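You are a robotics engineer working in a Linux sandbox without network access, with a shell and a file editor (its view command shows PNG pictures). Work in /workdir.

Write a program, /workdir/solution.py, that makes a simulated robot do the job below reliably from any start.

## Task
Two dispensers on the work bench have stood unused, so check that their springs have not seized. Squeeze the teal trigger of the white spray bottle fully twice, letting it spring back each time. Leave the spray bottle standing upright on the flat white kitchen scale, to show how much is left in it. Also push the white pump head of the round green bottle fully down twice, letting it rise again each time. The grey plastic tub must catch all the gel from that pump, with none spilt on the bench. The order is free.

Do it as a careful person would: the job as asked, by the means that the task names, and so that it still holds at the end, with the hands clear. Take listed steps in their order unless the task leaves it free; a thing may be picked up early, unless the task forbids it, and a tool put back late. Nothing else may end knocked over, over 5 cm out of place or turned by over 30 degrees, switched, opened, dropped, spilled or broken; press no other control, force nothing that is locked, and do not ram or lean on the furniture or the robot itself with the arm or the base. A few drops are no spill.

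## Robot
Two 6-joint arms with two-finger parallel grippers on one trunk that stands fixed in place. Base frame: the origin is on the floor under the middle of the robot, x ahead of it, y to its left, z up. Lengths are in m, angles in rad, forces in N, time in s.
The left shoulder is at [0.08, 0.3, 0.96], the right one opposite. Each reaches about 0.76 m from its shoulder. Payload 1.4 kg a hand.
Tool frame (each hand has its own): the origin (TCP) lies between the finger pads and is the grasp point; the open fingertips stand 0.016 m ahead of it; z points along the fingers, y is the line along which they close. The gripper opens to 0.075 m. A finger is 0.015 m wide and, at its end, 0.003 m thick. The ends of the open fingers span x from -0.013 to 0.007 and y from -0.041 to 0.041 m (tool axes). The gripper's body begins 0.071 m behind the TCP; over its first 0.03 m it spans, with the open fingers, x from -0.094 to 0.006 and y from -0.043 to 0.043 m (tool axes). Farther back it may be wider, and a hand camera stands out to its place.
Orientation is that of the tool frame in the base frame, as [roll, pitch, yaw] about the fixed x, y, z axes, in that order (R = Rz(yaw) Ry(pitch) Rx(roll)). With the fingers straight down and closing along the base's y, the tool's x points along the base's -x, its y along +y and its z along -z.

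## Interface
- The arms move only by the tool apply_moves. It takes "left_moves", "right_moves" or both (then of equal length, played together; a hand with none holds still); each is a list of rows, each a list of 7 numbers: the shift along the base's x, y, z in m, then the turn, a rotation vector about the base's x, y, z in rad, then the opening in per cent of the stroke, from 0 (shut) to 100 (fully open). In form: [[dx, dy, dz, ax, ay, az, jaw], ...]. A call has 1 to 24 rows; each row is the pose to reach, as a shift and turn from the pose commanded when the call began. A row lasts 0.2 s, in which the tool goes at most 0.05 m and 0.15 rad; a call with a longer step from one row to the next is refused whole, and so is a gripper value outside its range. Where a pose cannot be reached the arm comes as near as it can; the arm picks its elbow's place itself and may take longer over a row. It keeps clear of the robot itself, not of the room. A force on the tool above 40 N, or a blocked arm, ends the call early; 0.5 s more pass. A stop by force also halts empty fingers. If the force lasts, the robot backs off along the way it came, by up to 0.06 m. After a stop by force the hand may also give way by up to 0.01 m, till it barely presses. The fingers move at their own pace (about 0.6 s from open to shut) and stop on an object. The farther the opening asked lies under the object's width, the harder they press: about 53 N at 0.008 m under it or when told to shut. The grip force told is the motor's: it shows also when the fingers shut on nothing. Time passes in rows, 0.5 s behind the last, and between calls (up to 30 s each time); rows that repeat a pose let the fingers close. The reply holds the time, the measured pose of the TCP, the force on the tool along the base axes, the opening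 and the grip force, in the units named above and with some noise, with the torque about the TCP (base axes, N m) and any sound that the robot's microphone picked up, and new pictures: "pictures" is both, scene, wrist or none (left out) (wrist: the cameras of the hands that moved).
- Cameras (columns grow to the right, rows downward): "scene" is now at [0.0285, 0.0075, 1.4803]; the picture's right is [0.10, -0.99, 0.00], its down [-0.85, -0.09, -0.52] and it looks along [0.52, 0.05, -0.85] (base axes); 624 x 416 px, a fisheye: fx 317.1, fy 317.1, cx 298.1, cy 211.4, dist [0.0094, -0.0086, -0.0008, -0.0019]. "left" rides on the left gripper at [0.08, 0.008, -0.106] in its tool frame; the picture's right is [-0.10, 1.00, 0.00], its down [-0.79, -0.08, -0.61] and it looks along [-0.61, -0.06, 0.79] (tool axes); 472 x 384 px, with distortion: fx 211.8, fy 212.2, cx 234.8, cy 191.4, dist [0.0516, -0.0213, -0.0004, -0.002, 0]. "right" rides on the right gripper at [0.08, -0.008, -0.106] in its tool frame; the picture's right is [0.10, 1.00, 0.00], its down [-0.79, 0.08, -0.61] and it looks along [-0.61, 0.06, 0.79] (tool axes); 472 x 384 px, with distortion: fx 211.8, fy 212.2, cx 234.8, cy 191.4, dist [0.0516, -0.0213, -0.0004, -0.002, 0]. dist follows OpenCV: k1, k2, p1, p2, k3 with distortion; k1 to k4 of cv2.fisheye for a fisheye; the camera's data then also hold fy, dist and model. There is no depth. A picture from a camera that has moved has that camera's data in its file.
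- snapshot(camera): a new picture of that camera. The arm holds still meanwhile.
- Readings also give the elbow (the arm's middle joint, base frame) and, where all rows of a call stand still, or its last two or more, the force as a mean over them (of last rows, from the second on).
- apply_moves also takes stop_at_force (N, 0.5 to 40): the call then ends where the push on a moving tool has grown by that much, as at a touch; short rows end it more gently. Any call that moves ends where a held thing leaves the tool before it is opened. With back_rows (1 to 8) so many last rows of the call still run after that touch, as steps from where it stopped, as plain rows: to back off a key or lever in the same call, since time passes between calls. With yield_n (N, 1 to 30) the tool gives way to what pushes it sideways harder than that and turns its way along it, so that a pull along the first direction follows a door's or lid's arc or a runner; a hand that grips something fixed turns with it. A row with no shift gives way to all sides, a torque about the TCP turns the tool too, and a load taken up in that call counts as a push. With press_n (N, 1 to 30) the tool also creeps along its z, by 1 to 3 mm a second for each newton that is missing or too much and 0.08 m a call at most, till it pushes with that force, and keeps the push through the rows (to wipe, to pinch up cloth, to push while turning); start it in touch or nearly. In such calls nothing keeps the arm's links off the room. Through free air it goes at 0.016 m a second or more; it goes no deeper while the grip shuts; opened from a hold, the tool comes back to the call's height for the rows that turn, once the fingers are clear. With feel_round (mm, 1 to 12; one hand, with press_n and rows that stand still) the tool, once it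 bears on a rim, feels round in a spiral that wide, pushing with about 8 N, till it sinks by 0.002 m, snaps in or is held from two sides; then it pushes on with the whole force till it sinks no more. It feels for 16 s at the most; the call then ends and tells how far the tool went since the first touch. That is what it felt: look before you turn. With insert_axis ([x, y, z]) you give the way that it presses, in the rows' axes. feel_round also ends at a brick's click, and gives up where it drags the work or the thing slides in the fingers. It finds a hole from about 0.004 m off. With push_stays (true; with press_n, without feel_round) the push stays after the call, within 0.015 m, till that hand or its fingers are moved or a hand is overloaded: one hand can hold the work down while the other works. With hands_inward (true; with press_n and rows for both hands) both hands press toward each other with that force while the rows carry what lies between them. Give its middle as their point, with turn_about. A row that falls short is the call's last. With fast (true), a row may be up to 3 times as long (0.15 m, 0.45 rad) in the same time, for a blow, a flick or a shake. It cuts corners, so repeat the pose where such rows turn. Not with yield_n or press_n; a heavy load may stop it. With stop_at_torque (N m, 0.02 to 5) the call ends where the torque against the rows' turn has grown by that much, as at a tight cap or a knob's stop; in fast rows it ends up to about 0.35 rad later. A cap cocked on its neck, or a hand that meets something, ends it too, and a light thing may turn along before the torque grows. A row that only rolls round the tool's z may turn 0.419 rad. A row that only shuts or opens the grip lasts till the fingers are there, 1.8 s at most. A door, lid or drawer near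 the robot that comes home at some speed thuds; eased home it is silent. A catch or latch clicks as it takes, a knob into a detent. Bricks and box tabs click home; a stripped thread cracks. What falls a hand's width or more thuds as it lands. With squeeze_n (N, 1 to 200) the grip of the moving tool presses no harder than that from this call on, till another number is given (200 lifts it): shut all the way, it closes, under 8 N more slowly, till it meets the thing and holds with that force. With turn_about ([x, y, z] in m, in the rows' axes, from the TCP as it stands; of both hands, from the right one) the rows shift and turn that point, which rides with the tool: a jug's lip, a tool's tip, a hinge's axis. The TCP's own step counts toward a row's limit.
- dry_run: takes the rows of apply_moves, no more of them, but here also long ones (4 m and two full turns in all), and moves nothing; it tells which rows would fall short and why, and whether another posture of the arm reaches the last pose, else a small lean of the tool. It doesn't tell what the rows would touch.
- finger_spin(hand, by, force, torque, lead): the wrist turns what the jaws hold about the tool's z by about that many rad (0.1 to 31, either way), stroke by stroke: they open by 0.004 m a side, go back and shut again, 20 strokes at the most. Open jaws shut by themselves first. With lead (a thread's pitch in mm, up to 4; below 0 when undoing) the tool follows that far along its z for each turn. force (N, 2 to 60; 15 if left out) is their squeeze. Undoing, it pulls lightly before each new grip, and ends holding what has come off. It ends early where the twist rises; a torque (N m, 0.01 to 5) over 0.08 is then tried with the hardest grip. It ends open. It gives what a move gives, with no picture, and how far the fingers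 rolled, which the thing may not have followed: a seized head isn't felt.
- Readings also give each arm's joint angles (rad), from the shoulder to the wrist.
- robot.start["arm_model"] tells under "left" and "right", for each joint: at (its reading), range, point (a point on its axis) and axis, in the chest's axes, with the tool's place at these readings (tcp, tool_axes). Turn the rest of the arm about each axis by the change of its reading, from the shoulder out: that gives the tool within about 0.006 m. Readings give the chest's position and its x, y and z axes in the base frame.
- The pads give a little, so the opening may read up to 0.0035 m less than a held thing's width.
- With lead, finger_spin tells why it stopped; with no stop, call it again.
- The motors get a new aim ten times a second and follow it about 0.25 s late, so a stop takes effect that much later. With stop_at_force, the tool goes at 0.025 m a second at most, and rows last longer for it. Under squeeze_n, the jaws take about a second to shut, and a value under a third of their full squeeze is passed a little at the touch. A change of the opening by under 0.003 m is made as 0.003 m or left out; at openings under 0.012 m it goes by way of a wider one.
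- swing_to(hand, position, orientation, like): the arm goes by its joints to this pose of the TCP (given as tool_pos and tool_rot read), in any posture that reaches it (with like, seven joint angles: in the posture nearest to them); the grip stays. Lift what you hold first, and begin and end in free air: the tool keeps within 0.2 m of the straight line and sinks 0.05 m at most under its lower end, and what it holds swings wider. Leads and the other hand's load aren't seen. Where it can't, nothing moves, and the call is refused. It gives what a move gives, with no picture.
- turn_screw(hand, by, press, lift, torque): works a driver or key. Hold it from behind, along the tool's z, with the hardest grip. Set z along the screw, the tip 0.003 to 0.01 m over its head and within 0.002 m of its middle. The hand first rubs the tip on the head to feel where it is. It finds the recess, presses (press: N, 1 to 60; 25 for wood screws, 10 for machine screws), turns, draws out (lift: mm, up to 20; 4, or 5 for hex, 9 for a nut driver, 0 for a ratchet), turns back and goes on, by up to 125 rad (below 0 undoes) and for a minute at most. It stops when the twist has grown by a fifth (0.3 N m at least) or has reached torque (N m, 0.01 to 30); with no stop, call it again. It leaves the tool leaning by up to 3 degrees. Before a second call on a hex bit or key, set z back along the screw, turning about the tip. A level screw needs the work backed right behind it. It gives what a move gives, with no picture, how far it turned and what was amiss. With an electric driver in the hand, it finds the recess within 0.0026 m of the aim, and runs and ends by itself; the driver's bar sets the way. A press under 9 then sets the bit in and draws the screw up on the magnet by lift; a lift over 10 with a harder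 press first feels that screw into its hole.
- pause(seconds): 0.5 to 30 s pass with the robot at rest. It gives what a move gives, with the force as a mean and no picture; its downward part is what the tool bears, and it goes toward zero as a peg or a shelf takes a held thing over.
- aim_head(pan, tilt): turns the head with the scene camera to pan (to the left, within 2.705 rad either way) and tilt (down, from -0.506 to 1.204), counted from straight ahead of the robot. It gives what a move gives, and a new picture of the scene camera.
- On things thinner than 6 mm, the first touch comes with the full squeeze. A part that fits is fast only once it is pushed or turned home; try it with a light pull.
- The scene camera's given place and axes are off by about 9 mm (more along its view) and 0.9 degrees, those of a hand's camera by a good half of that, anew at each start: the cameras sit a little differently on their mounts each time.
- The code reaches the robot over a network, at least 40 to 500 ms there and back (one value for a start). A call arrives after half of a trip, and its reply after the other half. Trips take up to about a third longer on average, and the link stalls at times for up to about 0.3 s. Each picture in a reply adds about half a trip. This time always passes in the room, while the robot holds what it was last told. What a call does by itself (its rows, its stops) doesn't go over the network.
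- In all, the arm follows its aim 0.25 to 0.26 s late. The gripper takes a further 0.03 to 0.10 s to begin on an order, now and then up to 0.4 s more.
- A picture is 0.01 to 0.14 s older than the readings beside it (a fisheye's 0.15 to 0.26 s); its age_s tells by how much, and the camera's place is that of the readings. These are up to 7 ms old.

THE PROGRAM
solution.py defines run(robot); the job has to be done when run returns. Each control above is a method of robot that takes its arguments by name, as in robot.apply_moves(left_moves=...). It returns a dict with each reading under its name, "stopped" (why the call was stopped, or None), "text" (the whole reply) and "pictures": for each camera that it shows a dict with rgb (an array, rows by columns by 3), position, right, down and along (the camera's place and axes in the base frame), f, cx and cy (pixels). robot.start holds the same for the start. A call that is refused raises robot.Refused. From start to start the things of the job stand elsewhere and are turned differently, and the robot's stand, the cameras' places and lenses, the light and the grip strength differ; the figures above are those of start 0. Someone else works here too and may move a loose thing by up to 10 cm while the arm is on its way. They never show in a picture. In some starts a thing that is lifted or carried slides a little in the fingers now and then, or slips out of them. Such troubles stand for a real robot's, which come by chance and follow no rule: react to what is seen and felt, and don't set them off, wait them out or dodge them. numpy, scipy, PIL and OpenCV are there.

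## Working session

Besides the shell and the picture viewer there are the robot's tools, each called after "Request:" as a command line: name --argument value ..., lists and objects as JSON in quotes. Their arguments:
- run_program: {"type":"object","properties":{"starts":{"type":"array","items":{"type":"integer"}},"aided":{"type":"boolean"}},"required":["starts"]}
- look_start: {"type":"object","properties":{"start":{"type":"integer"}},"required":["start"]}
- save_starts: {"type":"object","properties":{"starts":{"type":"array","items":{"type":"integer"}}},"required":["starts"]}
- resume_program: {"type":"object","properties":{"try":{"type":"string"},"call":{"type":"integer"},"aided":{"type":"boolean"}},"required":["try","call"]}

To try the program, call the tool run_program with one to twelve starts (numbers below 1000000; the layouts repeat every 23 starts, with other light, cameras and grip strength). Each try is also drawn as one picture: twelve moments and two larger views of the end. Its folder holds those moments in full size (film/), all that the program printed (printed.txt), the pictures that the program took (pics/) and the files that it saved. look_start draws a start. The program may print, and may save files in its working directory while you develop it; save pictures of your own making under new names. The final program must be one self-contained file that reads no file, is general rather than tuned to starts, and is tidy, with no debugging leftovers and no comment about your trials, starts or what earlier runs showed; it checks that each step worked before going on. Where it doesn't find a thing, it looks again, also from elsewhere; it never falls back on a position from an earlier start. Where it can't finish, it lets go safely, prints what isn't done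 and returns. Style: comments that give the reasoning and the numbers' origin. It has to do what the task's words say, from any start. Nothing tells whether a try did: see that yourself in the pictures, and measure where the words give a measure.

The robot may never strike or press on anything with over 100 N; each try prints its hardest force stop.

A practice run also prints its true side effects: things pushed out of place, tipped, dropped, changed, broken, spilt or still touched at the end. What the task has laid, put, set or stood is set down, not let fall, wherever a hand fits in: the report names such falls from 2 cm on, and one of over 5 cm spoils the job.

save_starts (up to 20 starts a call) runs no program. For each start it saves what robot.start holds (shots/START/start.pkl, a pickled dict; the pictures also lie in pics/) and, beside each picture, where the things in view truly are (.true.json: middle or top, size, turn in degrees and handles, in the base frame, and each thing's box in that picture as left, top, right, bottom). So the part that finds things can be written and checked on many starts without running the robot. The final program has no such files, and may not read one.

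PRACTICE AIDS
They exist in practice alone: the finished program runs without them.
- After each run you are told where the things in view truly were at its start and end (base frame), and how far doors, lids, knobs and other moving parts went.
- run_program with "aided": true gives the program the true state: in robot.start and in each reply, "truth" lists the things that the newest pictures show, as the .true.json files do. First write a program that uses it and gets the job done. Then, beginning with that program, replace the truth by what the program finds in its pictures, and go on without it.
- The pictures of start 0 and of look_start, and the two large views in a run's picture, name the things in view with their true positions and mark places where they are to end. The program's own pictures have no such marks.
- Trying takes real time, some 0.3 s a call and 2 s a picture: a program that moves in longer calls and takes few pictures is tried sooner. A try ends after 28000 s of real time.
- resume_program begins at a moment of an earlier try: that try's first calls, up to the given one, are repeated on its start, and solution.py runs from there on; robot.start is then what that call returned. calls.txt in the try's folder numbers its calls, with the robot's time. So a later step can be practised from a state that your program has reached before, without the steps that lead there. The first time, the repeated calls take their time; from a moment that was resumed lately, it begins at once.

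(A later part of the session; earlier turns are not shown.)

View /workdir/tmp/m0.png

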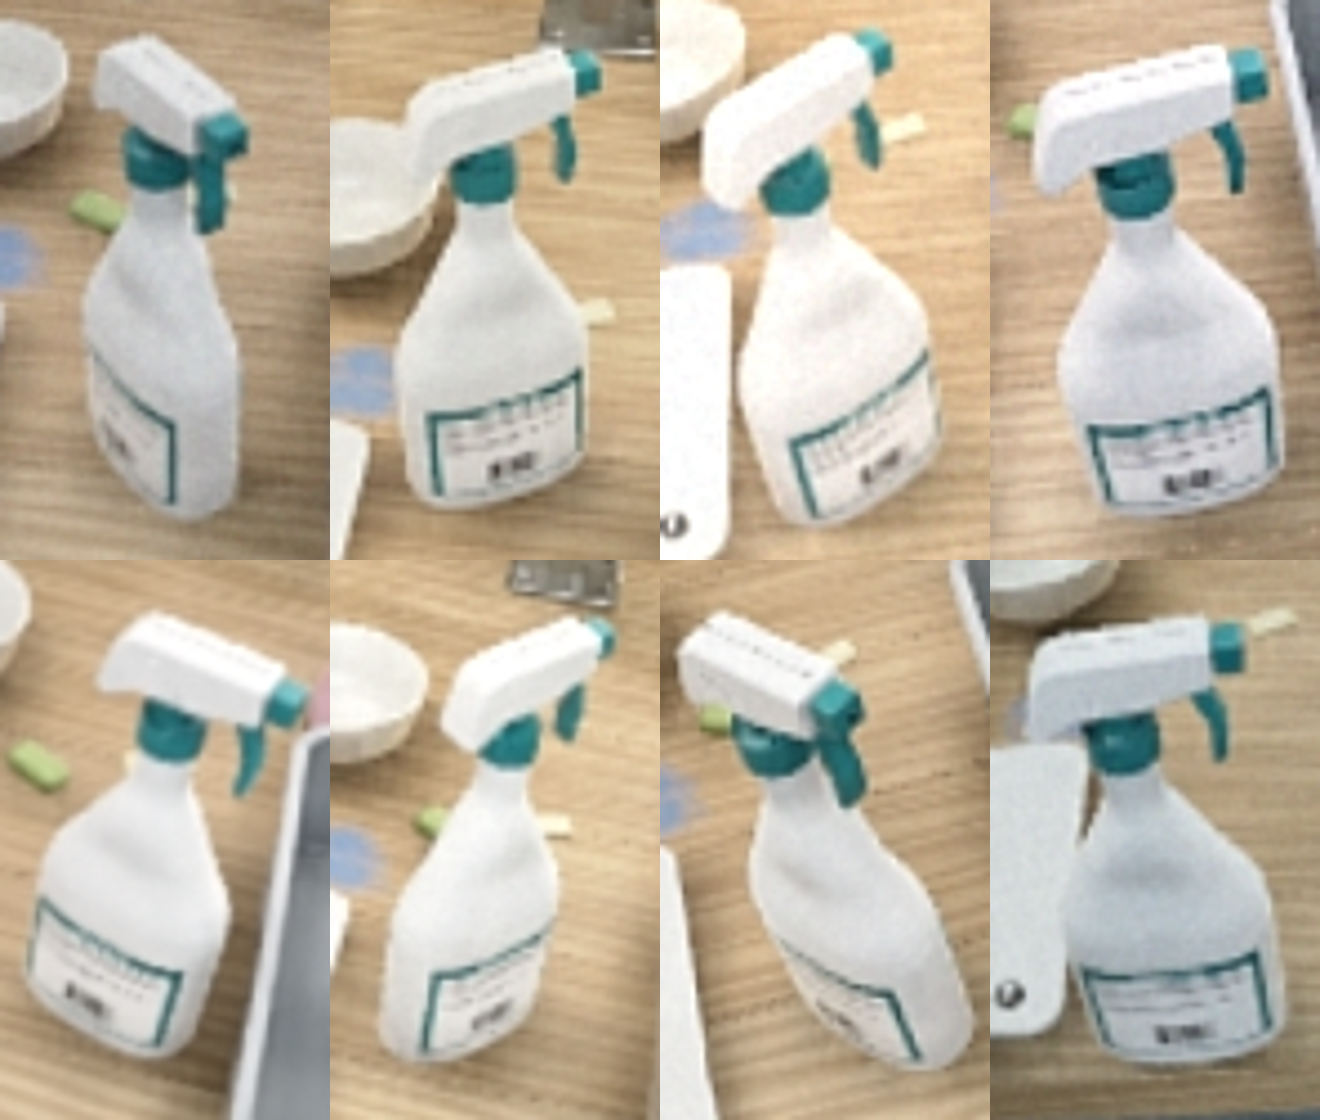

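```bash
mkdir -p /workdir/dev && cd /workdir/dev && cat > kin.py <<'EOF'
import numpy as np
from scipy.spatial.transform import Rotation as Rot
def rotv(v): return Rot.from_rotvec(v).as_matrix()
def rz(a): return rotv([0,0,a])
def ry(a): return rotv([0,a,0])
def rx(a): return rotv([a,0,0])
DOWN=np.diag([-1.,1,-1])
def aim(az,pitch,roll=0.):
    """fingers toward azimuth az, pitch below level; camera underneath"""
    return rz(az)@ry(pitch-np.pi/2)@DOWN@rz(roll)
def fk_model(m,q):
    R=np.eye(3);t=np.zeros(3)
    for a,p,ax,qq in zip(m['at'],m['point'],m['axis'],q):
        ax=np.array(ax,float)
        if not ax.any(): continue
        Ri=rotv(ax/np.linalg.norm(ax)*(qq-a)); ti=np.array(p)-Ri@p
        t=R@ti+t;R=R@Ri
    return R@m['tcp']+t+[0,0,.96],R@np.array(m['tool_axes']).T
L1,L2,L3=0.264,0.2523,0.074
TOOL=np.array([0.044,0,0.1664])
def ik(side,p,R):
    """returns q (left-arm convention: az, q2,q4,q5,yaw,roll), margin"""
    s=1 if side=='left' else -1
    W=np.asarray(p)-R@TOOL-[0.06,0.3*s,0.96]
    az=np.arctan2(W[1],W[0])
    Rl=rz(-az)@R
    z=Rl[:,2]
    yaw=np.arcsin(np.clip(z[1],-1,1))
    pit=np.arctan2(-z[2],z[0])
    r=np.hypot(W[0],W[1])-0.02-L3*np.cos(pit); h=W[2]+L3*np.sin(pit)
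    d=np.hypot(r,h)
    c=(d*d-L1*L1-L2*L2)/(2*L1*L2)
    if abs(c)>1: return None
    e=np.arccos(c)
    q2=np.arctan2(r,h)-np.arctan2(L2*np.sin(e),L1+L2*np.cos(e))
    q4=e+0.2408   # bend of the forearm
    q4=e+(1.62839-(np.arctan2(0.2422,-0.0705)-0.46618))
    q5=pit+np.pi/2-q2-q4
    M=(ry(pit)@rz(yaw)@ry(-np.pi/2)@DOWN).T@Rl
    roll=np.arctan2(M[1,0],M[0,0])
    return np.array([az,q2,q4,q5,yaw,roll]),d
LO=np.array([-2.5,-1.536,0.035,-1.536,-1.536,-2.059]);HI=np.array([2.5,2.059,3.054,1.536,1.536,2.059])
def margin(side,p,R):
    r=ik(side,p,R)
    if r is None: return -1
    q,d=r
    return min((q-LO).min(),(HI-q).min(),(L1+L2-d)*8)
if __name__=='__main__':
    import pickle
    d=pickle.load(open('../shots/0/start.pkl','rb'))
    for side in('left','right'):
        m=d['arm_model'][side]
        for k in range(3):
            q=np.array(m['at'])+np.random.uniform(-.4,.4,7)*[1,1,0,1,1,1,1]
            p,R=fk_model(m,q); print(side,q.round(3),ik(side,p,R)[0].round(3))
    for name,side,p in [('b','left',(.44,0.0,1.08)),('b','left',(.44,0.12,1.08)),('b','left',(.54,0.06,1.08)),('b','left',(.64,0.0,1.08)),('b','left',(.64,0.12,1.08)),('sc','left',(.5,.21,1.1)),('sc','left',(.6,.21,1.1)),('sc','left',(.5,.26,1.1)),('sc','left',(.6,.26,1.1)),('b','right',(.44,0.0,1.08)),('b','right',(.54,0.06,1.08)),('b','right',(.64,0.12,1.08)),('pump','right',(.52,-.2,1.05)),('pump','right',(.62,-.15,1.05)),('pump','right',(.7,-.1,1.05))]:
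        print(name,side,p)
        for pit in(-15,0,15,30,45,60,75,90):
            ok=[a for a in range(-180,180,5) if margin(side,p,aim(np.radians(a),np.radians(pit)))>0.08]
            print('   ',pit,(ok[0],ok[-1],len(ok)*5-5) if ok else None,end=';')
        print()
EOF
python3 kin.py
```

```text
left [-4.400e-02  5.050e-01  0.000e+00  1.850e+00  1.443e+00  1.368e+00
  1.000e-03] [ 4.400e-02  5.040e-01  1.851e+00  1.443e+00 -2.020e-01 -1.000e-03]
left [ 0.039  0.301  0.     1.247  0.749  1.951 -0.057] [-0.039  0.301  1.248  0.749  0.381  0.057]
left [0.144 0.197 0.    1.33  0.961 1.917 0.21 ] [-0.144  0.197  1.331  0.961  0.346 -0.21 ]
right [-0.103  0.358  0.     1.831  1.102  1.59   0.005] [-0.103  0.358  1.832  1.102 -0.019  0.006]
right [ 0.355 -0.231  0.     1.88   1.053  1.96  -0.193] [ 0.355 -0.231  1.88   1.052 -0.389 -0.193]
right [-0.325  0.473  0.     2.442  1.276  1.394 -0.041] [-0.326  0.473  2.442  1.276  0.177 -0.04 ]
b left (0.44, 0.0, 1.08)
    -15 (-80, 5, 85);    0 (-100, 25, 125);    15 (-105, 30, 135);    30 (-100, 25, 125);    45 (-85, 10, 95);    60 None;    75 None;    90 None;
b left (0.44, 0.12, 1.08)
    -15 (-60, 10, 70);    0 (-85, 30, 115);    15 (-90, 40, 130);    30 (-90, 40, 130);    45 (-85, 35, 120);    60 (-65, 15, 80);    75 None;    90 None;
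b left (0.54, 0.06, 1.08)
    -15 (-75, 25, 100);    0 (-90, 35, 125);    15 (-90, 35, 125);    30 (-75, 25, 100);    45 (-45, -5, 40);    60 None;    75 None;    90 None;
b left (0.64, 0.0, 1.08)
    -15 (-80, 25, 105);    0 (-80, 25, 105);    15 (-60, 5, 65);    30 None;    45 None;    60 None;    75 None;    90 None;
b left (0.64, 0.12, 1.08)
    -15 (-80, 45, 125);    0 (-80, 50, 130);    15 (-65, 30, 95);    30 (-40, 5, 45);    45 None;    60 None;    75 None;    90 None;
sc left (0.5, 0.21, 1.1)
    -15 (-55, 30, 85);    0 (-70, 50, 120);    15 (-75, 55, 130);    30 (-75, 50, 125);    45 (-65, 40, 105);    60 None;    75 None;    90 None;
sc left (0.6, 0.21, 1.1)
    -15 (-65, 45, 110);    0 (-75, 55, 130);    15 (-65, 50, 115);    30 (-50, 35, 85);    45 None;    60 None;    75 None;    90 None;
sc left (0.5, 0.26, 1.1)
    -15 (-45, 35, 80);    0 (-65, 55, 120);    15 (-70, 60, 130);    30 (-65, 55, 120);    45 (-55, 45, 100);    60 (-20, 10, 30);    75 None;    90 None;
sc left (0.6, 0.26, 1.1)
    -15 (-55, 50, 105);    0 (-65, 60, 125);    15 (-65, 55, 120);    30 (-50, 40, 90);    45 None;    60 None;    75 None;    90 None;
b right (0.44, 0.0, 1.08)
    -15 (-5, 80, 85);    0 (-25, 100, 125);    15 (-30, 105, 135);    30 (-25, 100, 125);    45 (-10, 85, 95);    60 None;    75 None;    90 None;
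b right (0.54, 0.06, 1.08)
    -15 (-25, 100, 125);    0 (-30, 100, 130);    15 (-15, 85, 100);    30 (10, 65, 55);    45 None;    60 None;    75 None;    90 None;
b right (0.64, 0.12, 1.08)
    -15 (0, 70, 70);    0 (10, 60, 50);    15 None;    30 None;    45 None;    60 None;    75 None;    90 None;
pump right (0.52, -0.2, 1.05)
    -15 (-15, 40, 55);    0 (-50, 75, 125);    15 (-55, 80, 135);    30 (-55, 80, 135);    45 (-45, 70, 115);    60 (-25, 50, 75);    75 None;    90 None;
pump right (0.62, -0.15, 1.05)
    -15 (-40, 70, 110);    0 (-50, 80, 130);    15 (-45, 75, 120);    30 (-30, 60, 90);    45 None;    60 None;    75 None;    90 None;
pump right (0.7, -0.1, 1.05)
    -15 (-35, 70, 105);    0 (-30, 65, 95);    15 (-15, 50, 65);    30 None;    45 None;    60 None;    75 None;    90 None;
```

```bash
cd /workdir/dev && cat > base0.py <<'EOF'
import pickle, time
class Bot:
    def __init__(s,robot):
        s.r=robot; s.st=dict(robot.start); s.log=[]
    def upd(s,res):
        s.st.update({k:v for k,v in res.items() if k!='pictures'}); return res
    def pose(s,h):
        return np.array(s.st[h+'_tool_pos']),Rot.from_euler('xyz',s.st[h+'_tool_rot']).as_matrix()
    def go(s,h,p,R=None,jaw=100,step=0.04,hold=0,**kw):
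        p0,R0=s.pose(h)
        if R is None: R=R0
        d=np.array(p)-p0; w=Rot.from_matrix(R@R0.T).as_rotvec()
        n=int(max(1,np.ceil(np.linalg.norm(d)/step),np.ceil(np.linalg.norm(w)/0.14)))
        rows=[[*(d*(i+1)/n),*(w*(i+1)/n),jaw] for i in range(n)]
        rows+= [rows[-1]]*hold
        res=s.upd(s.r.apply_moves(**{h+'_moves':[list(map(float,r)) for r in rows]},**kw))
        p1,R1=s.pose(h)
        print('go',h,np.round(p,3),'err mm',np.round((p1-p)*1000,1),'deg',np.degrees(Rot.from_matrix(R1@R.T).as_rotvec()).round(1),'F',s.st[h+'_ft_force'],'gap',s.st[h+'_finger_gap'],s.st[h+'_grasp_force'],res['stopped'])
        return res
    def rel(s,h,d,jaw,n=1,**kw):
        rows=[[*map(float,np.array(d)*(i+1)/n),0,0,0,jaw] for i in range(n)]
        res=s.upd(s.r.apply_moves(**{h+'_moves':rows},**kw))
        print('rel',h,d,jaw,s.st[h+'_tool_pos'],'F',s.st[h+'_ft_force'],'gap',s.st[h+'_finger_gap'],s.st[h+'_grasp_force'],res['stopped'])
        return res
    def snap(s,cam,tag=''):
        res=s.r.snapshot(camera=cam)
        s.log.append(dict(tag=tag,cam=cam,pic=res['pictures'][cam],st=dict(s.st),truth=res.get('truth')))
        return res
    def save(s): pickle.dump(s.log,open('log.pkl','wb'))
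def thing(truth,name):
    if isinstance(truth,dict): truth=truth['things']
    for t in truth:
        if t['name']==name: return t
EOF
cat > e1.py <<'EOF'
def run(robot):
    b=Bot(robot)
    print(robot.start['truth'])
    T=robot.start['truth']
    sb=thing(T,'spray bottle'); c=np.array(sb['centre']); yaw=np.radians(sb['yaw'])
    for h in('left','right'):
        p,R=b.pose(h); b.go(h,[p[0]-0.03,p[1],1.1])
    az=yaw-np.pi/2
    u=np.array([np.cos(az),np.sin(az),0])
    c[2]=1.08
    b.go('left',[0.40,0.27,1.13],aim(0,.5))
    b.go('right',[0.38,-0.15,1.17],aim(1.3,.6))
    res=robot.aim_head(pan=0.2,tilt=0.8); print(res['text'])
    for back,z,pit in[(0.12,1.13,.6),(0.10,1.11,.35),(0.07,1.09,.15),(0.05,1.08,0),(0.035,1.08,0)]:
        p=c-u*back; p[2]=z
        print(margin('left',p,aim(az,pit)))
        b.go('left',p,aim(az,pit)); b.go('left',p,aim(az,pit))
        r=b.snap('left'); 
    print(r['text'],list(r.keys()))
    b.snap('right'); b.snap('scene')
    b.save()
EOF
(sed '/^if __name__/,$d' kin.py; cat base0.py e1.py) > ../solution.py
```

```text
(no output)
```

Request:
run_program --starts '[11]' --aided true

```text
start 11: the program ran to its end; ended at 22 s after 22 calls; force stops 0; side effects: none; picture: runs/002_start11/film.png
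truly, at the start (base frame, m): spray bottle trigger middle [0.485, 0.066, 1.085], turned to -0.0 degrees (shut 0.0, open 20.0); spray bottle middle [0.483, 0.103, 0.995], turned 92.0 degrees; kitchen scale pan top [0.598, 0.26, 0.878], turned -90.0 degrees; stain gel pump middle [0.642, -0.15, 1.038], slid to -0.0 (shut 0.0, open 0.013); kitchen scale middle [0.58, 0.26, 0.869], turned -90.0 degrees; drip tub middle [0.62, -0.2, 0.91], turned 90.0 degrees; stain gel pump bottle middle [0.62, -0.15, 0.934], turned 90.0 degrees; sponge middle [0.75, 0.32, 0.876]; face cloth middle [0.58, 0.679, 0.863], its own corners [[0.671, 0.572, 0.863], [0.688, 0.768, 0.863], [0.492, 0.783, 0.863], [0.472, 0.59, 0.864]], 100% lying open
truly, at the end (base frame, m): spray bottle trigger middle [0.485, 0.066, 1.085], turned to -0.0 degrees (shut 0.0, open 20.0); spray bottle middle [0.483, 0.103, 0.995], turned 92.0 degrees; kitchen scale pan top [0.598, 0.26, 0.878], turned -90.0 degrees; stain gel pump middle [0.642, -0.15, 1.038], slid to -0.0 (shut 0.0, open 0.013); kitchen scale middle [0.58, 0.26, 0.869], turned -90.0 degrees; stain gel pump bottle middle [0.62, -0.15, 0.934], turned 90.0 degrees; drip tub middle [0.62, -0.2, 0.91], turned 90.0 degrees; soap end middle [0.78, 0.13, 0.867], turned 60.0 degrees; sponge middle [0.75, 0.32, 0.876]
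truly, parts that move: spray bottle trigger turns from 0 (shut) to 20 (open) degrees: -0 at the start, -0 to -0 on the way, -0 at the end; stain gel pump slides from 0 (shut) to 13 (open) mm: -0 at the start, -0 to -0 on the way, -0 at the end
.472, 0.59, 0.864]], 'lies_open': 1.0}]
go left [0.367 0.3   1.1  ] err mm [ 13.2  -1.4 -88.6] deg [ 0.1  0.9 -0.1] F [-4.7, 0.6, -4.4] gap 0.0749 0.1 None
go right [ 0.273 -0.301  1.1  ] err mm [ 12.1  -1.3 -71.2] deg [-0.1  0.6 -0.1] F [2.0, 1.7, 0.3] gap 0.0749 0.1 None
go left [0.4  0.27 1.13] err mm [-1.7  0.2  4.6] deg [-0.  -0.6 -0.1] F [2.7, -0.7, 1.6] gap 0.0749 0.0 None
go right [ 0.38 -0.15  1.17] err mm [-4.5 -1.1  3.8] deg [ 0.3  0.1 -0.3] F [-6.0, 1.7, -7.1] gap 0.0749 0.0 None
clock: 9.7
left_tool_pos: [0.3982, 0.2698, 1.1344]
left_tool_rot: [-3.14, 1.082, 3.142]
left_ft_force: [1.1, 0.4, 1.8]
left_torque: [-0.04, 0.05, -0.01]
left_finger_gap: 0.0749
left_grasp_force: 0.0
left_joint angles: [0.14, -0.422, 0.0, 1.887, 0.6, 1.691, 0.066]
left_elbow: [-0.0271, 0.312, 1.2008]
right_tool_pos: [0.3752, -0.1504, 1.1737]
right_tool_rot: [3.136, 0.975, -1.85]
right_ft_force: [-1.7, -0.4, -3.1]
right_torque: [-0.02, 0.06, -0.06]
right_finger_gap: 0.0749
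right_grasp_force: 0.1
right_joint angles: [0.141, 0.086, 0.0, 1.119, 1.4, 0.71, -0.901]
right_elbow: [0.1019, -0.2941, 1.2229]
chest position: [0.0, 0.0, 0.9599]
chest axes: [[1.0, 0.0, 0.0], [0.0, 1.0, 0.0], [0.0, 0.0, 1.0]]
head pan, tilt: [0.201, 0.799]
0.6000022424983578
go left [0.363 0.099 1.13 ] err mm [-0.4 -2.1  2.6] deg [-0.  -0.6 -0.3] F [-2.0, 3.5, -5.5] gap 0.0749 0.0 None
go left [0.363 0.099 1.13 ] err mm [-0.7 -0.9  1.1] deg [-0.1 -0.2  0. ] F [-2.9, 3.3, -4.9] gap 0.0749 0.0 None
0.7256285807233006
go left [0.383 0.1   1.11 ] err mm [ 1.3  1.  -4.1] deg [-0.   0.8  0.3] F [3.1, -3.6, 3.5] gap 0.0749 0.0 None
go left [0.383 0.1   1.11 ] err mm [-0.1  0.8 -2.5] deg [0.3 0.5 0.2] F [0.0, -0.2, -1.3] gap 0.0749 0.0 None
0.703834793654514
go left [0.413 0.101 1.09 ] err mm [-1.9  0.1  7.7] deg [-0.7 -1.3 -0.6] F [0.1, -1.8, 2.9] gap 0.0749 0.1 None
go left [0.413 0.101 1.09 ] err mm [-0.4  1.  -4.6] deg [ 0.4  0.4 -0.1] F [0.5, -2.1, 1.9] gap 0.0749 0.0 None
0.709457947177373
go left [0.433 0.101 1.08 ] err mm [1.3 0.5 2.9] deg [-0.1 -0.1  0.3] F [0.8, -1.3, 1.3] gap 0.0749 0.0 None
go left [0.433 0.101 1.08 ] err mm [ 0.1 -0.1  0.4] deg [-0.1 -0.   0.3] F [-0.2, -0.3, 2.5] gap 0.0749 0.0 None
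0.7460110840202199
go left [0.448 0.102 1.08 ] err mm [-3.2  1.4 -7.2] deg [ 0.7  0.6 -0.1] F [-4.8, 5.1, -1.2] gap 0.0749 0.1 None
go left [0.448 0.102 1.08 ] err mm [ 0.3 -0.6  4.5] deg [-0.4 -0.4 -0.1] F [-4.2, 2.5, -0.9] gap 0.0749 0.1 None
taken ['stopped', 'text', 'taken', 'truth', 'pictures']
```

```bash
cd /workdir; ls -R runs/002_start11 | head -60; cat runs/002_start11/calls.txt | cut -c1-200 | head -8; cat > dev/mont.py <<'EOF'
import sys,pickle,numpy as np,cv2
from PIL import Image
def mont(ims,cols,out,scale=1):
    ims=[cv2.resize(np.ascontiguousarray(i),None,fx=scale,fy=scale,interpolation=cv2.INTER_CUBIC) for i in ims]
    h=max(i.shape[0] for i in ims);w=max(i.shape[1] for i in ims)
    rows=-(-len(ims)//cols)
    W=np.zeros((rows*h,cols*w,3),np.uint8)
    for k,i in enumerate(ims): W[k//cols*h:k//cols*h+i.shape[0],k%cols*w:k%cols*w+i.shape[1]]=i
    Image.fromarray(W).save(out)
EOF
python3 -c "
import sys;sys.path.insert(0,'dev')
from mont import *
L=pickle.load(open('runs/002_start11/log.pkl','rb'))
mont([l['pic']['rgb'][::-1,::-1] for l in L[:6]],3,'tmp/m0.png',1.2)
mont([L[6]['pic']['rgb']],1,'tmp/m1.png',2)
"
```

```text
runs/002_start11:
calls.txt
film
film.png
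log.pkl
pics
printed.txt
solution.py

runs/002_start11/film:
00_0s.png
01_5s.png
02_5s.png
03_10s.png
04_10s.png
05_16s.png
06_16s.png
07_21s.png
08_21s.png
09_21s.png
10_21s.png
11_22s.png

runs/002_start11/pics:
000_left.json
000_left.png
000_right.json
000_right.png
000_scene.json
000_scene.png
006_scene.json
006_scene.png
009_left.json
009_left.png
012_left.json
012_left.png
016_left.json
016_left.png
019_left.json
019_left.png
022_left.json
022_left.png
024_right.json
024_right.png
025_scene.json
025_scene.png
1 1.4 s apply_moves
2 3.1 s apply_moves
3 5.3 s apply_moves
4 8.4 s apply_moves
5 9.7 s aim_head
6 11.5 s apply_moves
7 12.3 s apply_moves
8 12.5 s snapshot
```

View /workdir/tmp/m0.png

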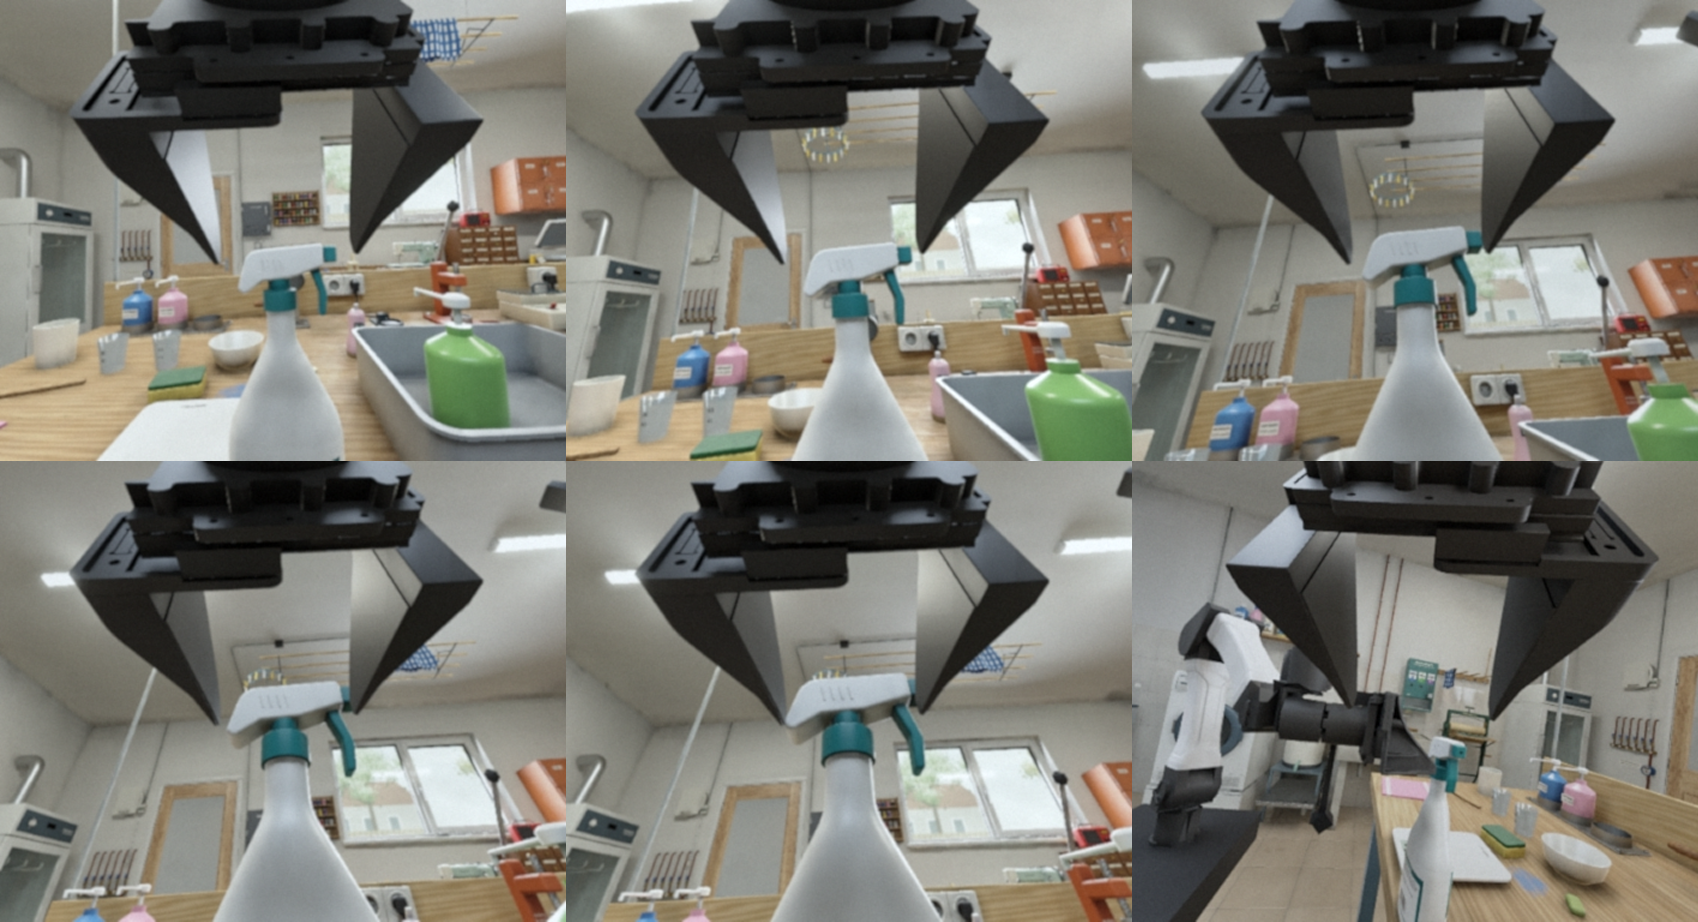

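View /workdir/tmp/m1.png

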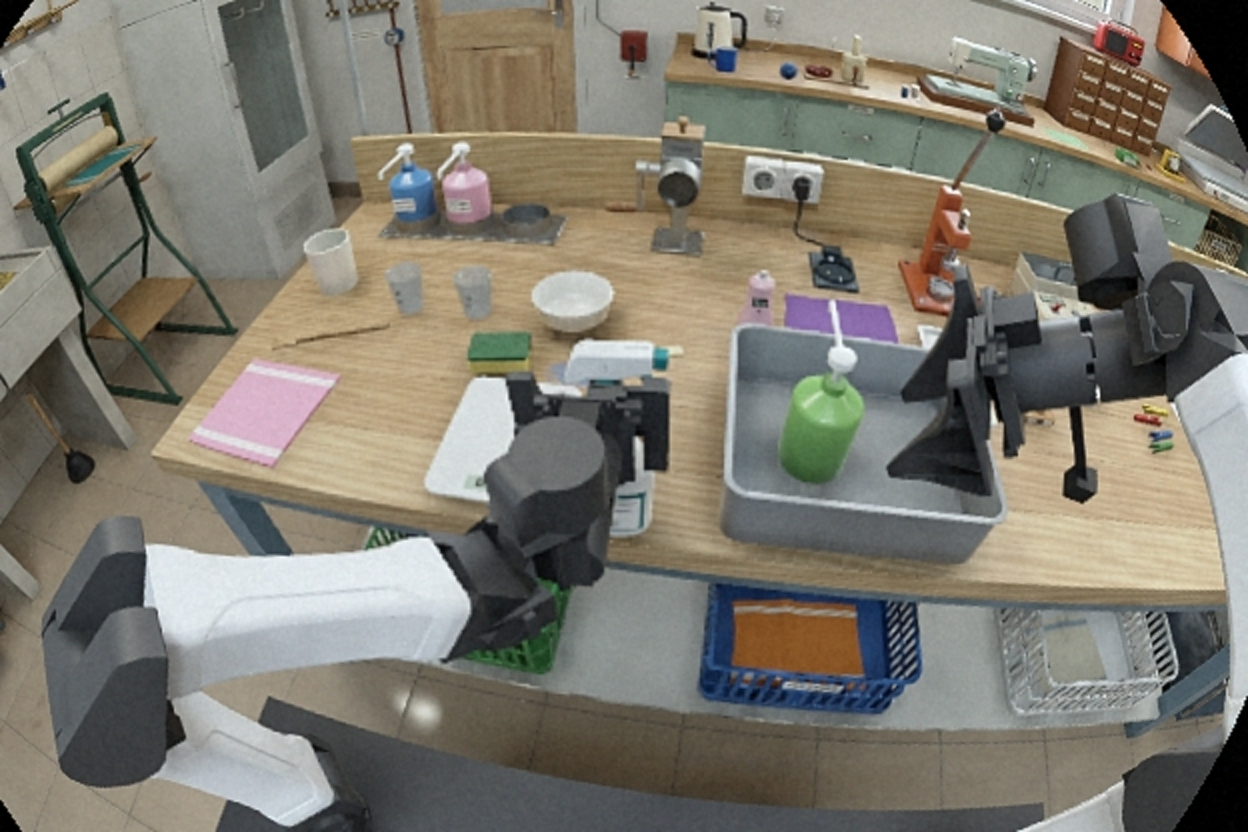

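```bash
cd /workdir; cat > dev/cam.py <<'EOF'
import numpy as np, cv2
def K(p): return np.array([[p['f'],0,p['cx']],[0,p['fy'],p['cy']],[0,0,1.]])
def axes(p): return np.array([p['right'],p['down'],p['along']]).T
def proj_cam(p,X):
    X=np.asarray(X,float); x=X[...,0];y=X[...,1];z=X[...,2];d=p['dist']
    if p['model']=='fisheye':
        r=np.hypot(x,y)+1e-12;th=np.arctan2(r,z);t2=th*th
        s=th*(1+t2*(d[0]+t2*(d[1]+t2*(d[2]+t2*d[3]))))/r
        a,b=x*s,y*s
    else:
        z=np.maximum(z,1e-3);x=x/z;y=y/z;r2=np.minimum(x*x+y*y,3)
        s=1+r2*(d[0]+r2*(d[1]+r2*d[4]))
        a=x*s+2*d[2]*x*y+d[3]*(r2+2*x*x);b=y*s+d[2]*(r2+2*y*y)+2*d[3]*x*y
    return np.stack([p['f']*a+p['cx'],p['fy']*b+p['cy']],-1)
def proj(p,X): return proj_cam(p,(np.asarray(X)-p['position'])@axes(p))
def ray(p,uv):
    uv=np.asarray(uv,float).reshape(-1,1,2)
    n=(cv2.fisheye.undistortPoints if p['model']=='fisheye' else cv2.undistortPoints)(uv,K(p),np.array(p['dist'],float)).reshape(-1,2)
    d=np.c_[n,np.ones(len(n))]@axes(p).T
    return d/np.linalg.norm(d,axis=1,keepdims=True)
def planeview(p,o,ex,ey,xr,yr,res):
    xs=np.arange(xr[0],xr[1],res);ys=np.arange(yr[1],yr[0],-res)
    X=np.asarray(o)+xs[None,:,None]*np.asarray(ex)+ys[:,None,None]*np.asarray(ey)
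    uv=proj(p,X).astype(np.float32)
    return cv2.remap(p['rgb'],uv[...,0],uv[...,1],cv2.INTER_CUBIC)
def grid(im,xr,yr,res,step=0.01):
    im=im.copy()
    for x in np.arange(np.ceil(xr[0]/step)*step,xr[1],step):
        c=int(round((x-xr[0])/res)); im[:,min(c,im.shape[1]-1)]=im[:,min(c,im.shape[1]-1)]*.6+np.array([255,0,0])*.4; cv2.putText(im,'%d'%round(x*1000),(c+1,10),0,.35,(255,255,0))
    for y in np.arange(np.ceil(yr[0]/step)*step,yr[1],step):
        c=min(int(round((yr[1]-y)/res)),im.shape[0]-1); im[c]=im[c]*.6+np.array([255,0,0])*.4; cv2.putText(im,'%d'%round(y*1000),(1,c-1),0,.35,(255,255,0))
    return im
EOF
python3 -c "
import sys;sys.path.insert(0,'dev')
from mont import *;from cam import *
L=pickle.load(open('runs/002_start11/log.pkl','rb'))
a=np.radians(272);n=np.array([np.cos(a),np.sin(a),0])
xr=(-.07,.08);yr=(1.0,1.15);res=.00025
ims=[grid(planeview(L[i]['pic'],[.483,.103,0],n,[0,0,1],xr,yr,res),xr,yr,res) for i in (1,4,6)]
mont(ims,3,'tmp/m0.png')
for i in (4,5,6):print(L[i]['pic']['position'])
mont([L[5]['pic']['rgb'][::-1,::-1][150:330,110:320]],1,'tmp/m1.png',4)
"
```

```text
[0.3431 0.1033 1.0052]
[ 0.3477 -0.2802  1.1668]
[0.0418 0.0179 1.4987]
```

View /workdir/tmp/m0.png

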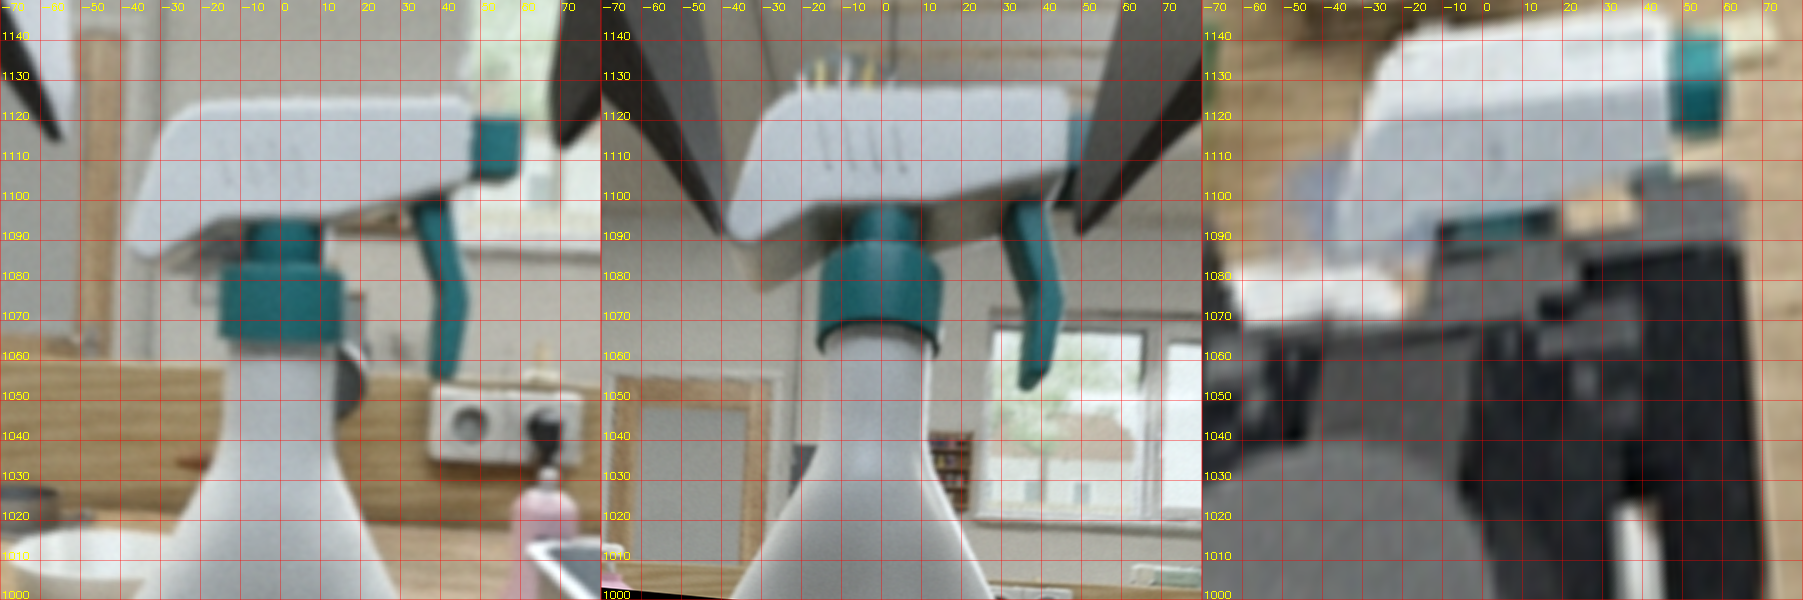

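View /workdir/tmp/m1.png

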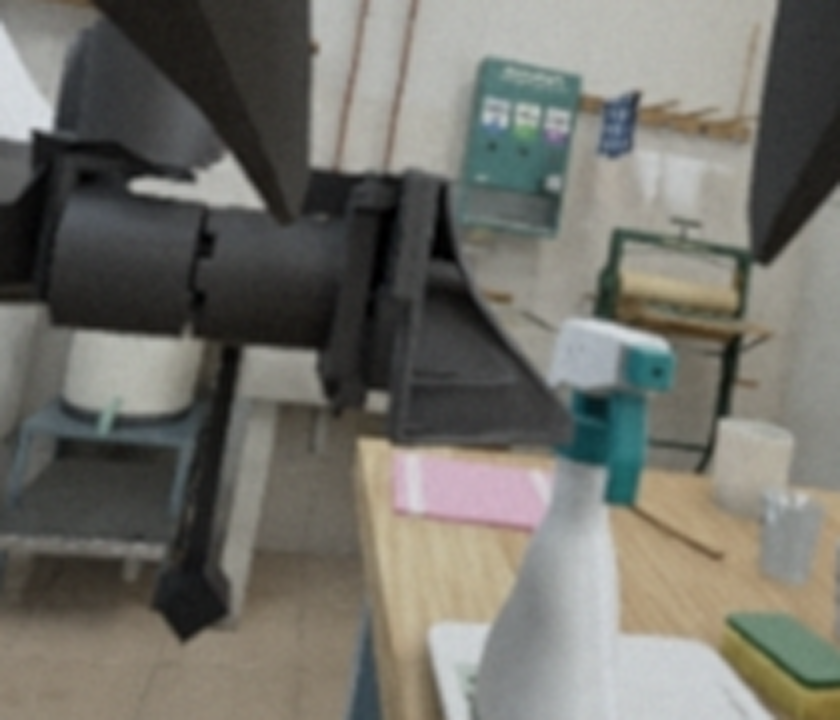

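```bash
cd /workdir; python3 -c "
import sys;sys.path.insert(0,'dev')
from mont import *;from cam import *;from kin import *
L=pickle.load(open('runs/002_start11/log.pkl','rb'))
st=L[4]['st'];p=np.array(st['left_tool_pos']);R=Rot.from_euler('xyz',st['left_tool_rot']).as_matrix()
res=.00025
ims=[]
xr=(-.08,.08);yr=(-.1,.04)
ims.append(grid(planeview(L[4]['pic'],p+R@[.007,0,0],R[:,1],R[:,2],xr,yr,res),xr,yr,res))
xr=(-.14,.04);yr=(-.11,.11);res=.0004
ims.append(grid(planeview(L[5]['pic'],p+R@[0,.0375,0]*np.sign(-R[1,1]),R[:,2],-R[:,0],xr,yr,res),xr,yr,res))
ims=[np.clip(255*(i/255.)**.6,0,255).astype(np.uint8) for i in ims]
mont(ims,2,'tmp/m0.png',1.3)
"
cd dev; cat > e2.py <<'EOF'
def settle(b,h,p,R,jaw,n=2):
    for k in range(n): b.go(h,p,R,jaw)
def now(res,name):
    t=thing(res['truth'],name); return t and t['now']
def run(robot):
    b=Bot(robot)
    T=robot.start['truth']
    sb=thing(T,'spray bottle'); c=np.array(sb['centre']); yaw=np.radians(sb['yaw'])
    pump=np.array(thing(T,'stain gel pump')['handles'][0]); pan=np.array(thing(T,'kitchen scale pan')['top'])
    for h in('left','right'):
        p,R=b.pose(h); b.go(h,[p[0]-0.03,p[1],1.0])
    az=yaw-np.pi/2
    u=np.array([np.cos(az),np.sin(az),0]); n=-np.array([np.cos(yaw),np.sin(yaw),0])
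    b.go('left',[0.40,0.27,1.13],aim(0,.5))
    b.go('right',[0.40,-0.3,1.13],aim(0,.5))
    robot.aim_head(pan=0.,tilt=0.8)
    # pump
    R=aim(0.25,0.4); v=rz(.25)[:,0]
    settle(b,'right',pump-v*.08+[0,0,.04],R,100); b.snap('right','pump far')
    settle(b,'right',pump-v*.015+[0,0,.03],R,100); b.snap('right','pump near')
    settle(b,'right',pump-v*.012+[0,0,.03],R,15); b.snap('right','pump near')
    for k in range(14):
        b.rel('right',[0,0,-.005],15); r=b.snap('right','press'); print('   pump',now(r,'stain gel pump'),b.st['right_tool_rot'])
        if b.st['right_ft_force'][2]>33: break
    b.rel('right',[0,0,.08],15,3); r=b.snap('right','up'); print('   pump',now(r,'stain gel pump'))
    b.go('right',[0.40,-0.3,1.13],aim(0,.5))
    c[2]=1.068
    g=c+n*.0155-u*.005
    R=aim(az,0)
    b.go('left',g-u*.1+[0,0,.03],aim(az,.3))
    settle(b,'left',g-u*.05,R,100,3); b.snap('left','pre')
    b.go('left',g,R,100,step=.012); b.snap('left','at')
    for jaw in(85,80,75,70,65,60,0,100):
        b.rel('left',[0,0,0],jaw,3); r=b.snap('left','sq'); print('   trig',now(r,'spray bottle trigger'))
    b.go('left',g-u*.05,R,100,step=.02)
    g=c-u*.003;g[2]=1.05
    settle(b,'left',g-u*.04,R,56,3); b.snap('left','pre')
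    b.go('left',g,R,56,step=.012); b.snap('left','at')
    b.rel('left',[0,0,0],0,4); b.snap('left','held')
    print(robot.pause(seconds=1)['left_ft_force'])
    b.rel('left',[0,0,.045],0,3); r=b.snap('left','lift'); print(thing(r['truth'],'spray bottle'))
    print(robot.pause(seconds=1)['left_ft_force'])
    p,_=b.pose('left')
    b.go('left',[pan[0],pan[1],p[2]],aim(0,0),0,step=.025); r=b.snap('scene','over'); print(thing(r['truth'],'spray bottle'))
    for k in range(8):
        b.rel('left',[0,0,-.005],0,3);r=b.snap('left','down'); print(thing(r['truth'],'spray bottle'))
    b.rel('left',[0,0,0],56,3)
    b.rel('left',[-.08,0,0],56,4);b.snap('left','end')
    b.save()
EOF
(sed '/^if __name__/,$d' kin.py; cat base0.py e2.py) > ../solution.py
```

```text
(no output)
```

View /workdir/tmp/m0.png

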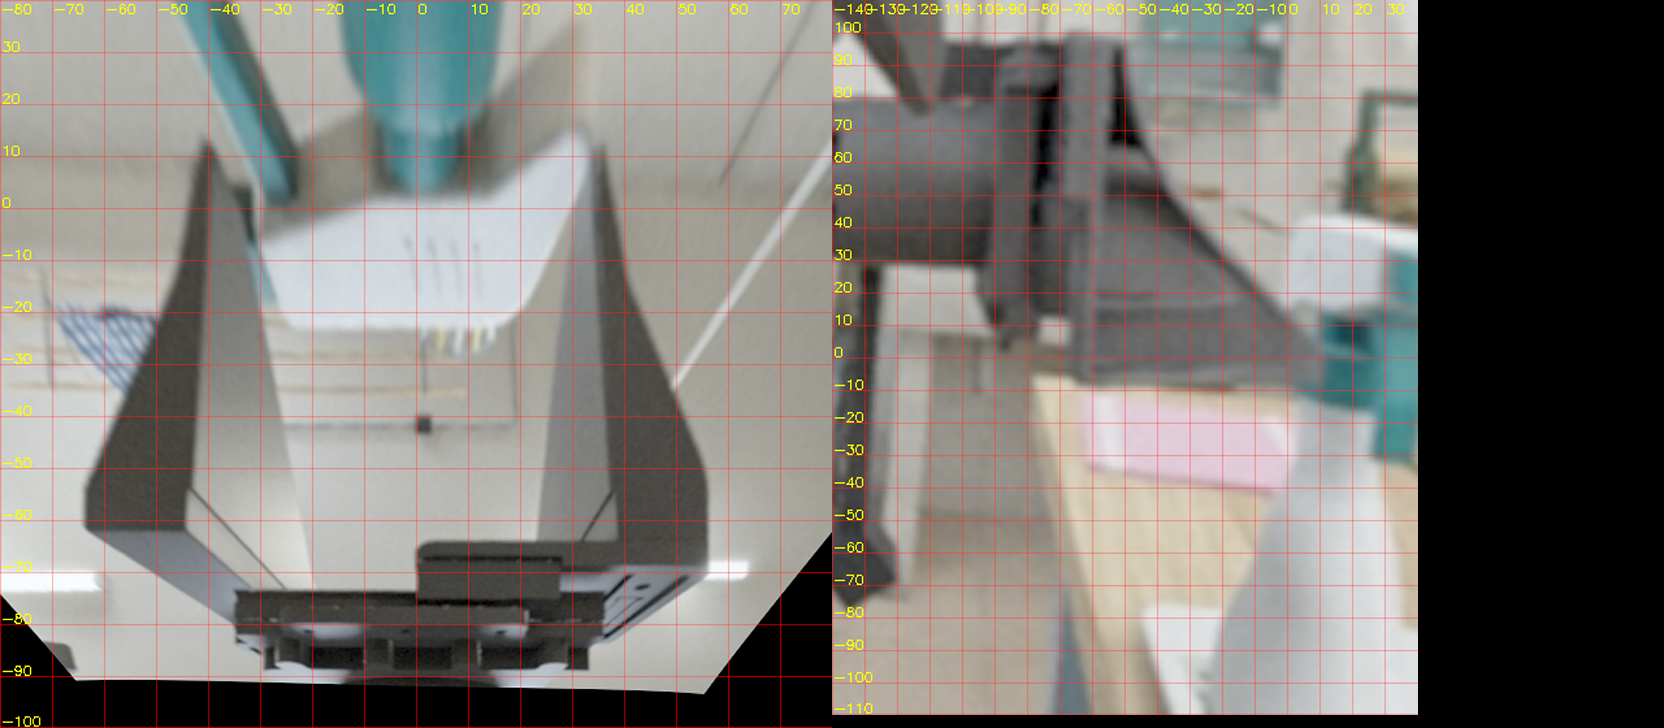

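Request:
run_program --starts '[11]' --aided true

```text
start 11: the program ran to its end; ended at 86 s after 102 calls; force stops 0; side effects: spray tipped; scale was pushed out of place; spray trigger was pressed out of turn; picture: runs/003_start11/film.png
truly, at the start (base frame, m): spray bottle trigger middle [0.485, 0.066, 1.085], turned to -0.0 degrees (shut 0.0, open 20.0); spray bottle middle [0.483, 0.103, 0.995], turned 92.0 degrees; kitchen scale pan top [0.598, 0.26, 0.878], turned -90.0 degrees; stain gel pump middle [0.642, -0.15, 1.038], slid to -0.0 (shut 0.0, open 0.013); kitchen scale middle [0.58, 0.26, 0.869], turned -90.0 degrees; drip tub middle [0.62, -0.2, 0.91], turned 90.0 degrees; stain gel pump bottle middle [0.62, -0.15, 0.934], turned 90.0 degrees; sponge middle [0.75, 0.32, 0.876]; face cloth middle [0.58, 0.679, 0.863], its own corners [[0.671, 0.572, 0.863], [0.688, 0.768, 0.863], [0.492, 0.783, 0.863], [0.472, 0.59, 0.864]], 100% lying open
truly, at the end (base frame, m): spray bottle trigger middle [0.73, 0.116, 0.888], turned to -0.0 degrees (shut 0.0, open 20.0); spray bottle middle [0.638, 0.149, 0.888], turned 92.0 degrees; kitchen scale pan top [0.617, 0.304, 0.878], turned -113.0 degrees; stain gel pump middle [0.642, -0.15, 1.038], slid to -0.0 (shut 0.0, open 0.013); kitchen scale middle [0.6, 0.311, 0.869], turned -113.0 degrees; sponge middle [0.761, 0.319, 0.876]; stain gel pump bottle middle [0.62, -0.15, 0.934], turned 90.0 degrees; drip tub middle [0.62, -0.2, 0.91], turned 90.0 degrees; enamel bowl middle [0.87, 0.23, 0.888], turned 90.0 degrees; dosing cup middle [0.87, 0.4, 0.898], turned -90.0 degrees
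truly, parts that move: spray bottle trigger turns from 0 (shut) to 20 (open) degrees: -0 at the start, -0 to 20 on the way, -0 at the end; stain gel pump slides from 0 (shut) to 13 (open) mm: -0 at the start, -0 to 1.8 on the way, -0 at the end; bobble remover switch turns from 0 (shut) to 50 (open) degrees: -0 at the start, -0 to -0 on the way, -0 at the end
0] gap 0.0293 59.3 None
{'name': 'spray bottle', 'centre': [0.479, 0.107, 0.997], 'size': [0.111, 0.058, 0.27], 'yaw': 91.0, 'tilt': 6, 'foot_top_z': [0.857, 1.136]}
[1.6, -1.0, -7.4]
go left [0.598 0.26  1.056] err mm [ -8.6 -39.4 -14.1] deg [-8.8  5.1 -5.4] F [-6.5, -4.9, -5.7] gap 0.0296 59.5 None
{'name': 'spray bottle', 'centre': [0.568, 0.199, 0.991], 'size': [0.111, 0.058, 0.27], 'yaw': 92.0, 'tilt': 33, 'foot_top_z': [0.85, 1.132]}
rel left [0, 0, -0.005] 0 [0.5915, 0.2335, 1.0423] F [-2.5, -3.2, -2.6] gap 0.0296 59.4 None
{'name': 'spray bottle', 'centre': [0.571, 0.215, 0.991], 'size': [0.111, 0.058, 0.27], 'yaw': 94.0, 'tilt': 31, 'foot_top_z': [0.852, 1.131]}
rel left [0, 0, -0.005] 0 [0.5924, 0.2363, 1.0418] F [-2.5, -3.9, -0.2] gap 0.0296 59.2 None
{'name': 'spray bottle', 'centre': [0.572, 0.217, 0.991], 'size': [0.111, 0.058, 0.27], 'yaw': 94.0, 'tilt': 31, 'foot_top_z': [0.852, 1.131]}
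rel left [0, 0, -0.005] 0 [0.5927, 0.2366, 1.0414] F [-1.4, -3.2, -0.5] gap 0.0296 58.9 None
{'name': 'spray bottle', 'centre': [0.572, 0.218, 0.991], 'size': [0.111, 0.058, 0.27], 'yaw': 95.0, 'tilt': 31, 'foot_top_z': [0.852, 1.13]}
rel left [0, 0, -0.005] 0 [0.5933, 0.2363, 1.0407] F [-1.6, -3.6, 0.0] gap 0.0293 59.0 None
{'name': 'spray bottle', 'centre': [0.573, 0.218, 0.991], 'size': [0.111, 0.058, 0.27], 'yaw': 95.0, 'tilt': 32, 'foot_top_z': [0.852, 1.129]}
rel left [0, 0, -0.005] 0 [0.5944, 0.2365, 1.0399] F [-0.7, -4.0, -0.1] gap 0.0293 58.7 None
{'name': 'spray bottle', 'centre': [0.573, 0.218, 0.99], 'size': [0.111, 0.058, 0.27], 'yaw': 95.0, 'tilt': 32, 'foot_top_z': [0.852, 1.128]}
rel left [0, 0, -0.005] 0 [0.5961, 0.2366, 1.0386] F [-0.6, -4.5, -0.5] gap 0.0293 58.6 None
{'name': 'spray bottle', 'centre': [0.575, 0.219, 0.989], 'size': [0.111, 0.058, 0.27], 'yaw': 96.0, 'tilt': 32, 'foot_top_z': [0.852, 1.127]}
rel left [0, 0, -0.005] 0 [0.5957, 0.2372, 1.0382] F [-0.2, -4.2, 1.0] gap 0.0293 59.2 None
{'name': 'spray bottle', 'centre': [0.574, 0.219, 0.989], 'size': [0.111, 0.058, 0.27], 'yaw': 96.0, 'tilt': 32, 'foot_top_z': [0.852, 1.126]}
rel left [0, 0, -0.005] 0 [0.596, 0.2379, 1.0378] F [-0.3, -3.3, 0.9] gap 0.0293 58.5 None
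{'name': 'spray bottle', 'centre': [0.574, 0.22, 0.989], 'size': [0.111, 0.058, 0.27], 'yaw': 97.0, 'tilt': 32, 'foot_top_z': [0.853, 1.126]}
rel left [0, 0, 0] 56 [0.5989, 0.2549, 1.049] F [-0.5, 1.1, -0.3] gap 0.0421 0.2 None
rel left [-0.08, 0, 0] 56 [0.5254, 0.2568, 1.0517] F [4.7, 0.4, 0.1] gap 0.0421 0.2 None
```

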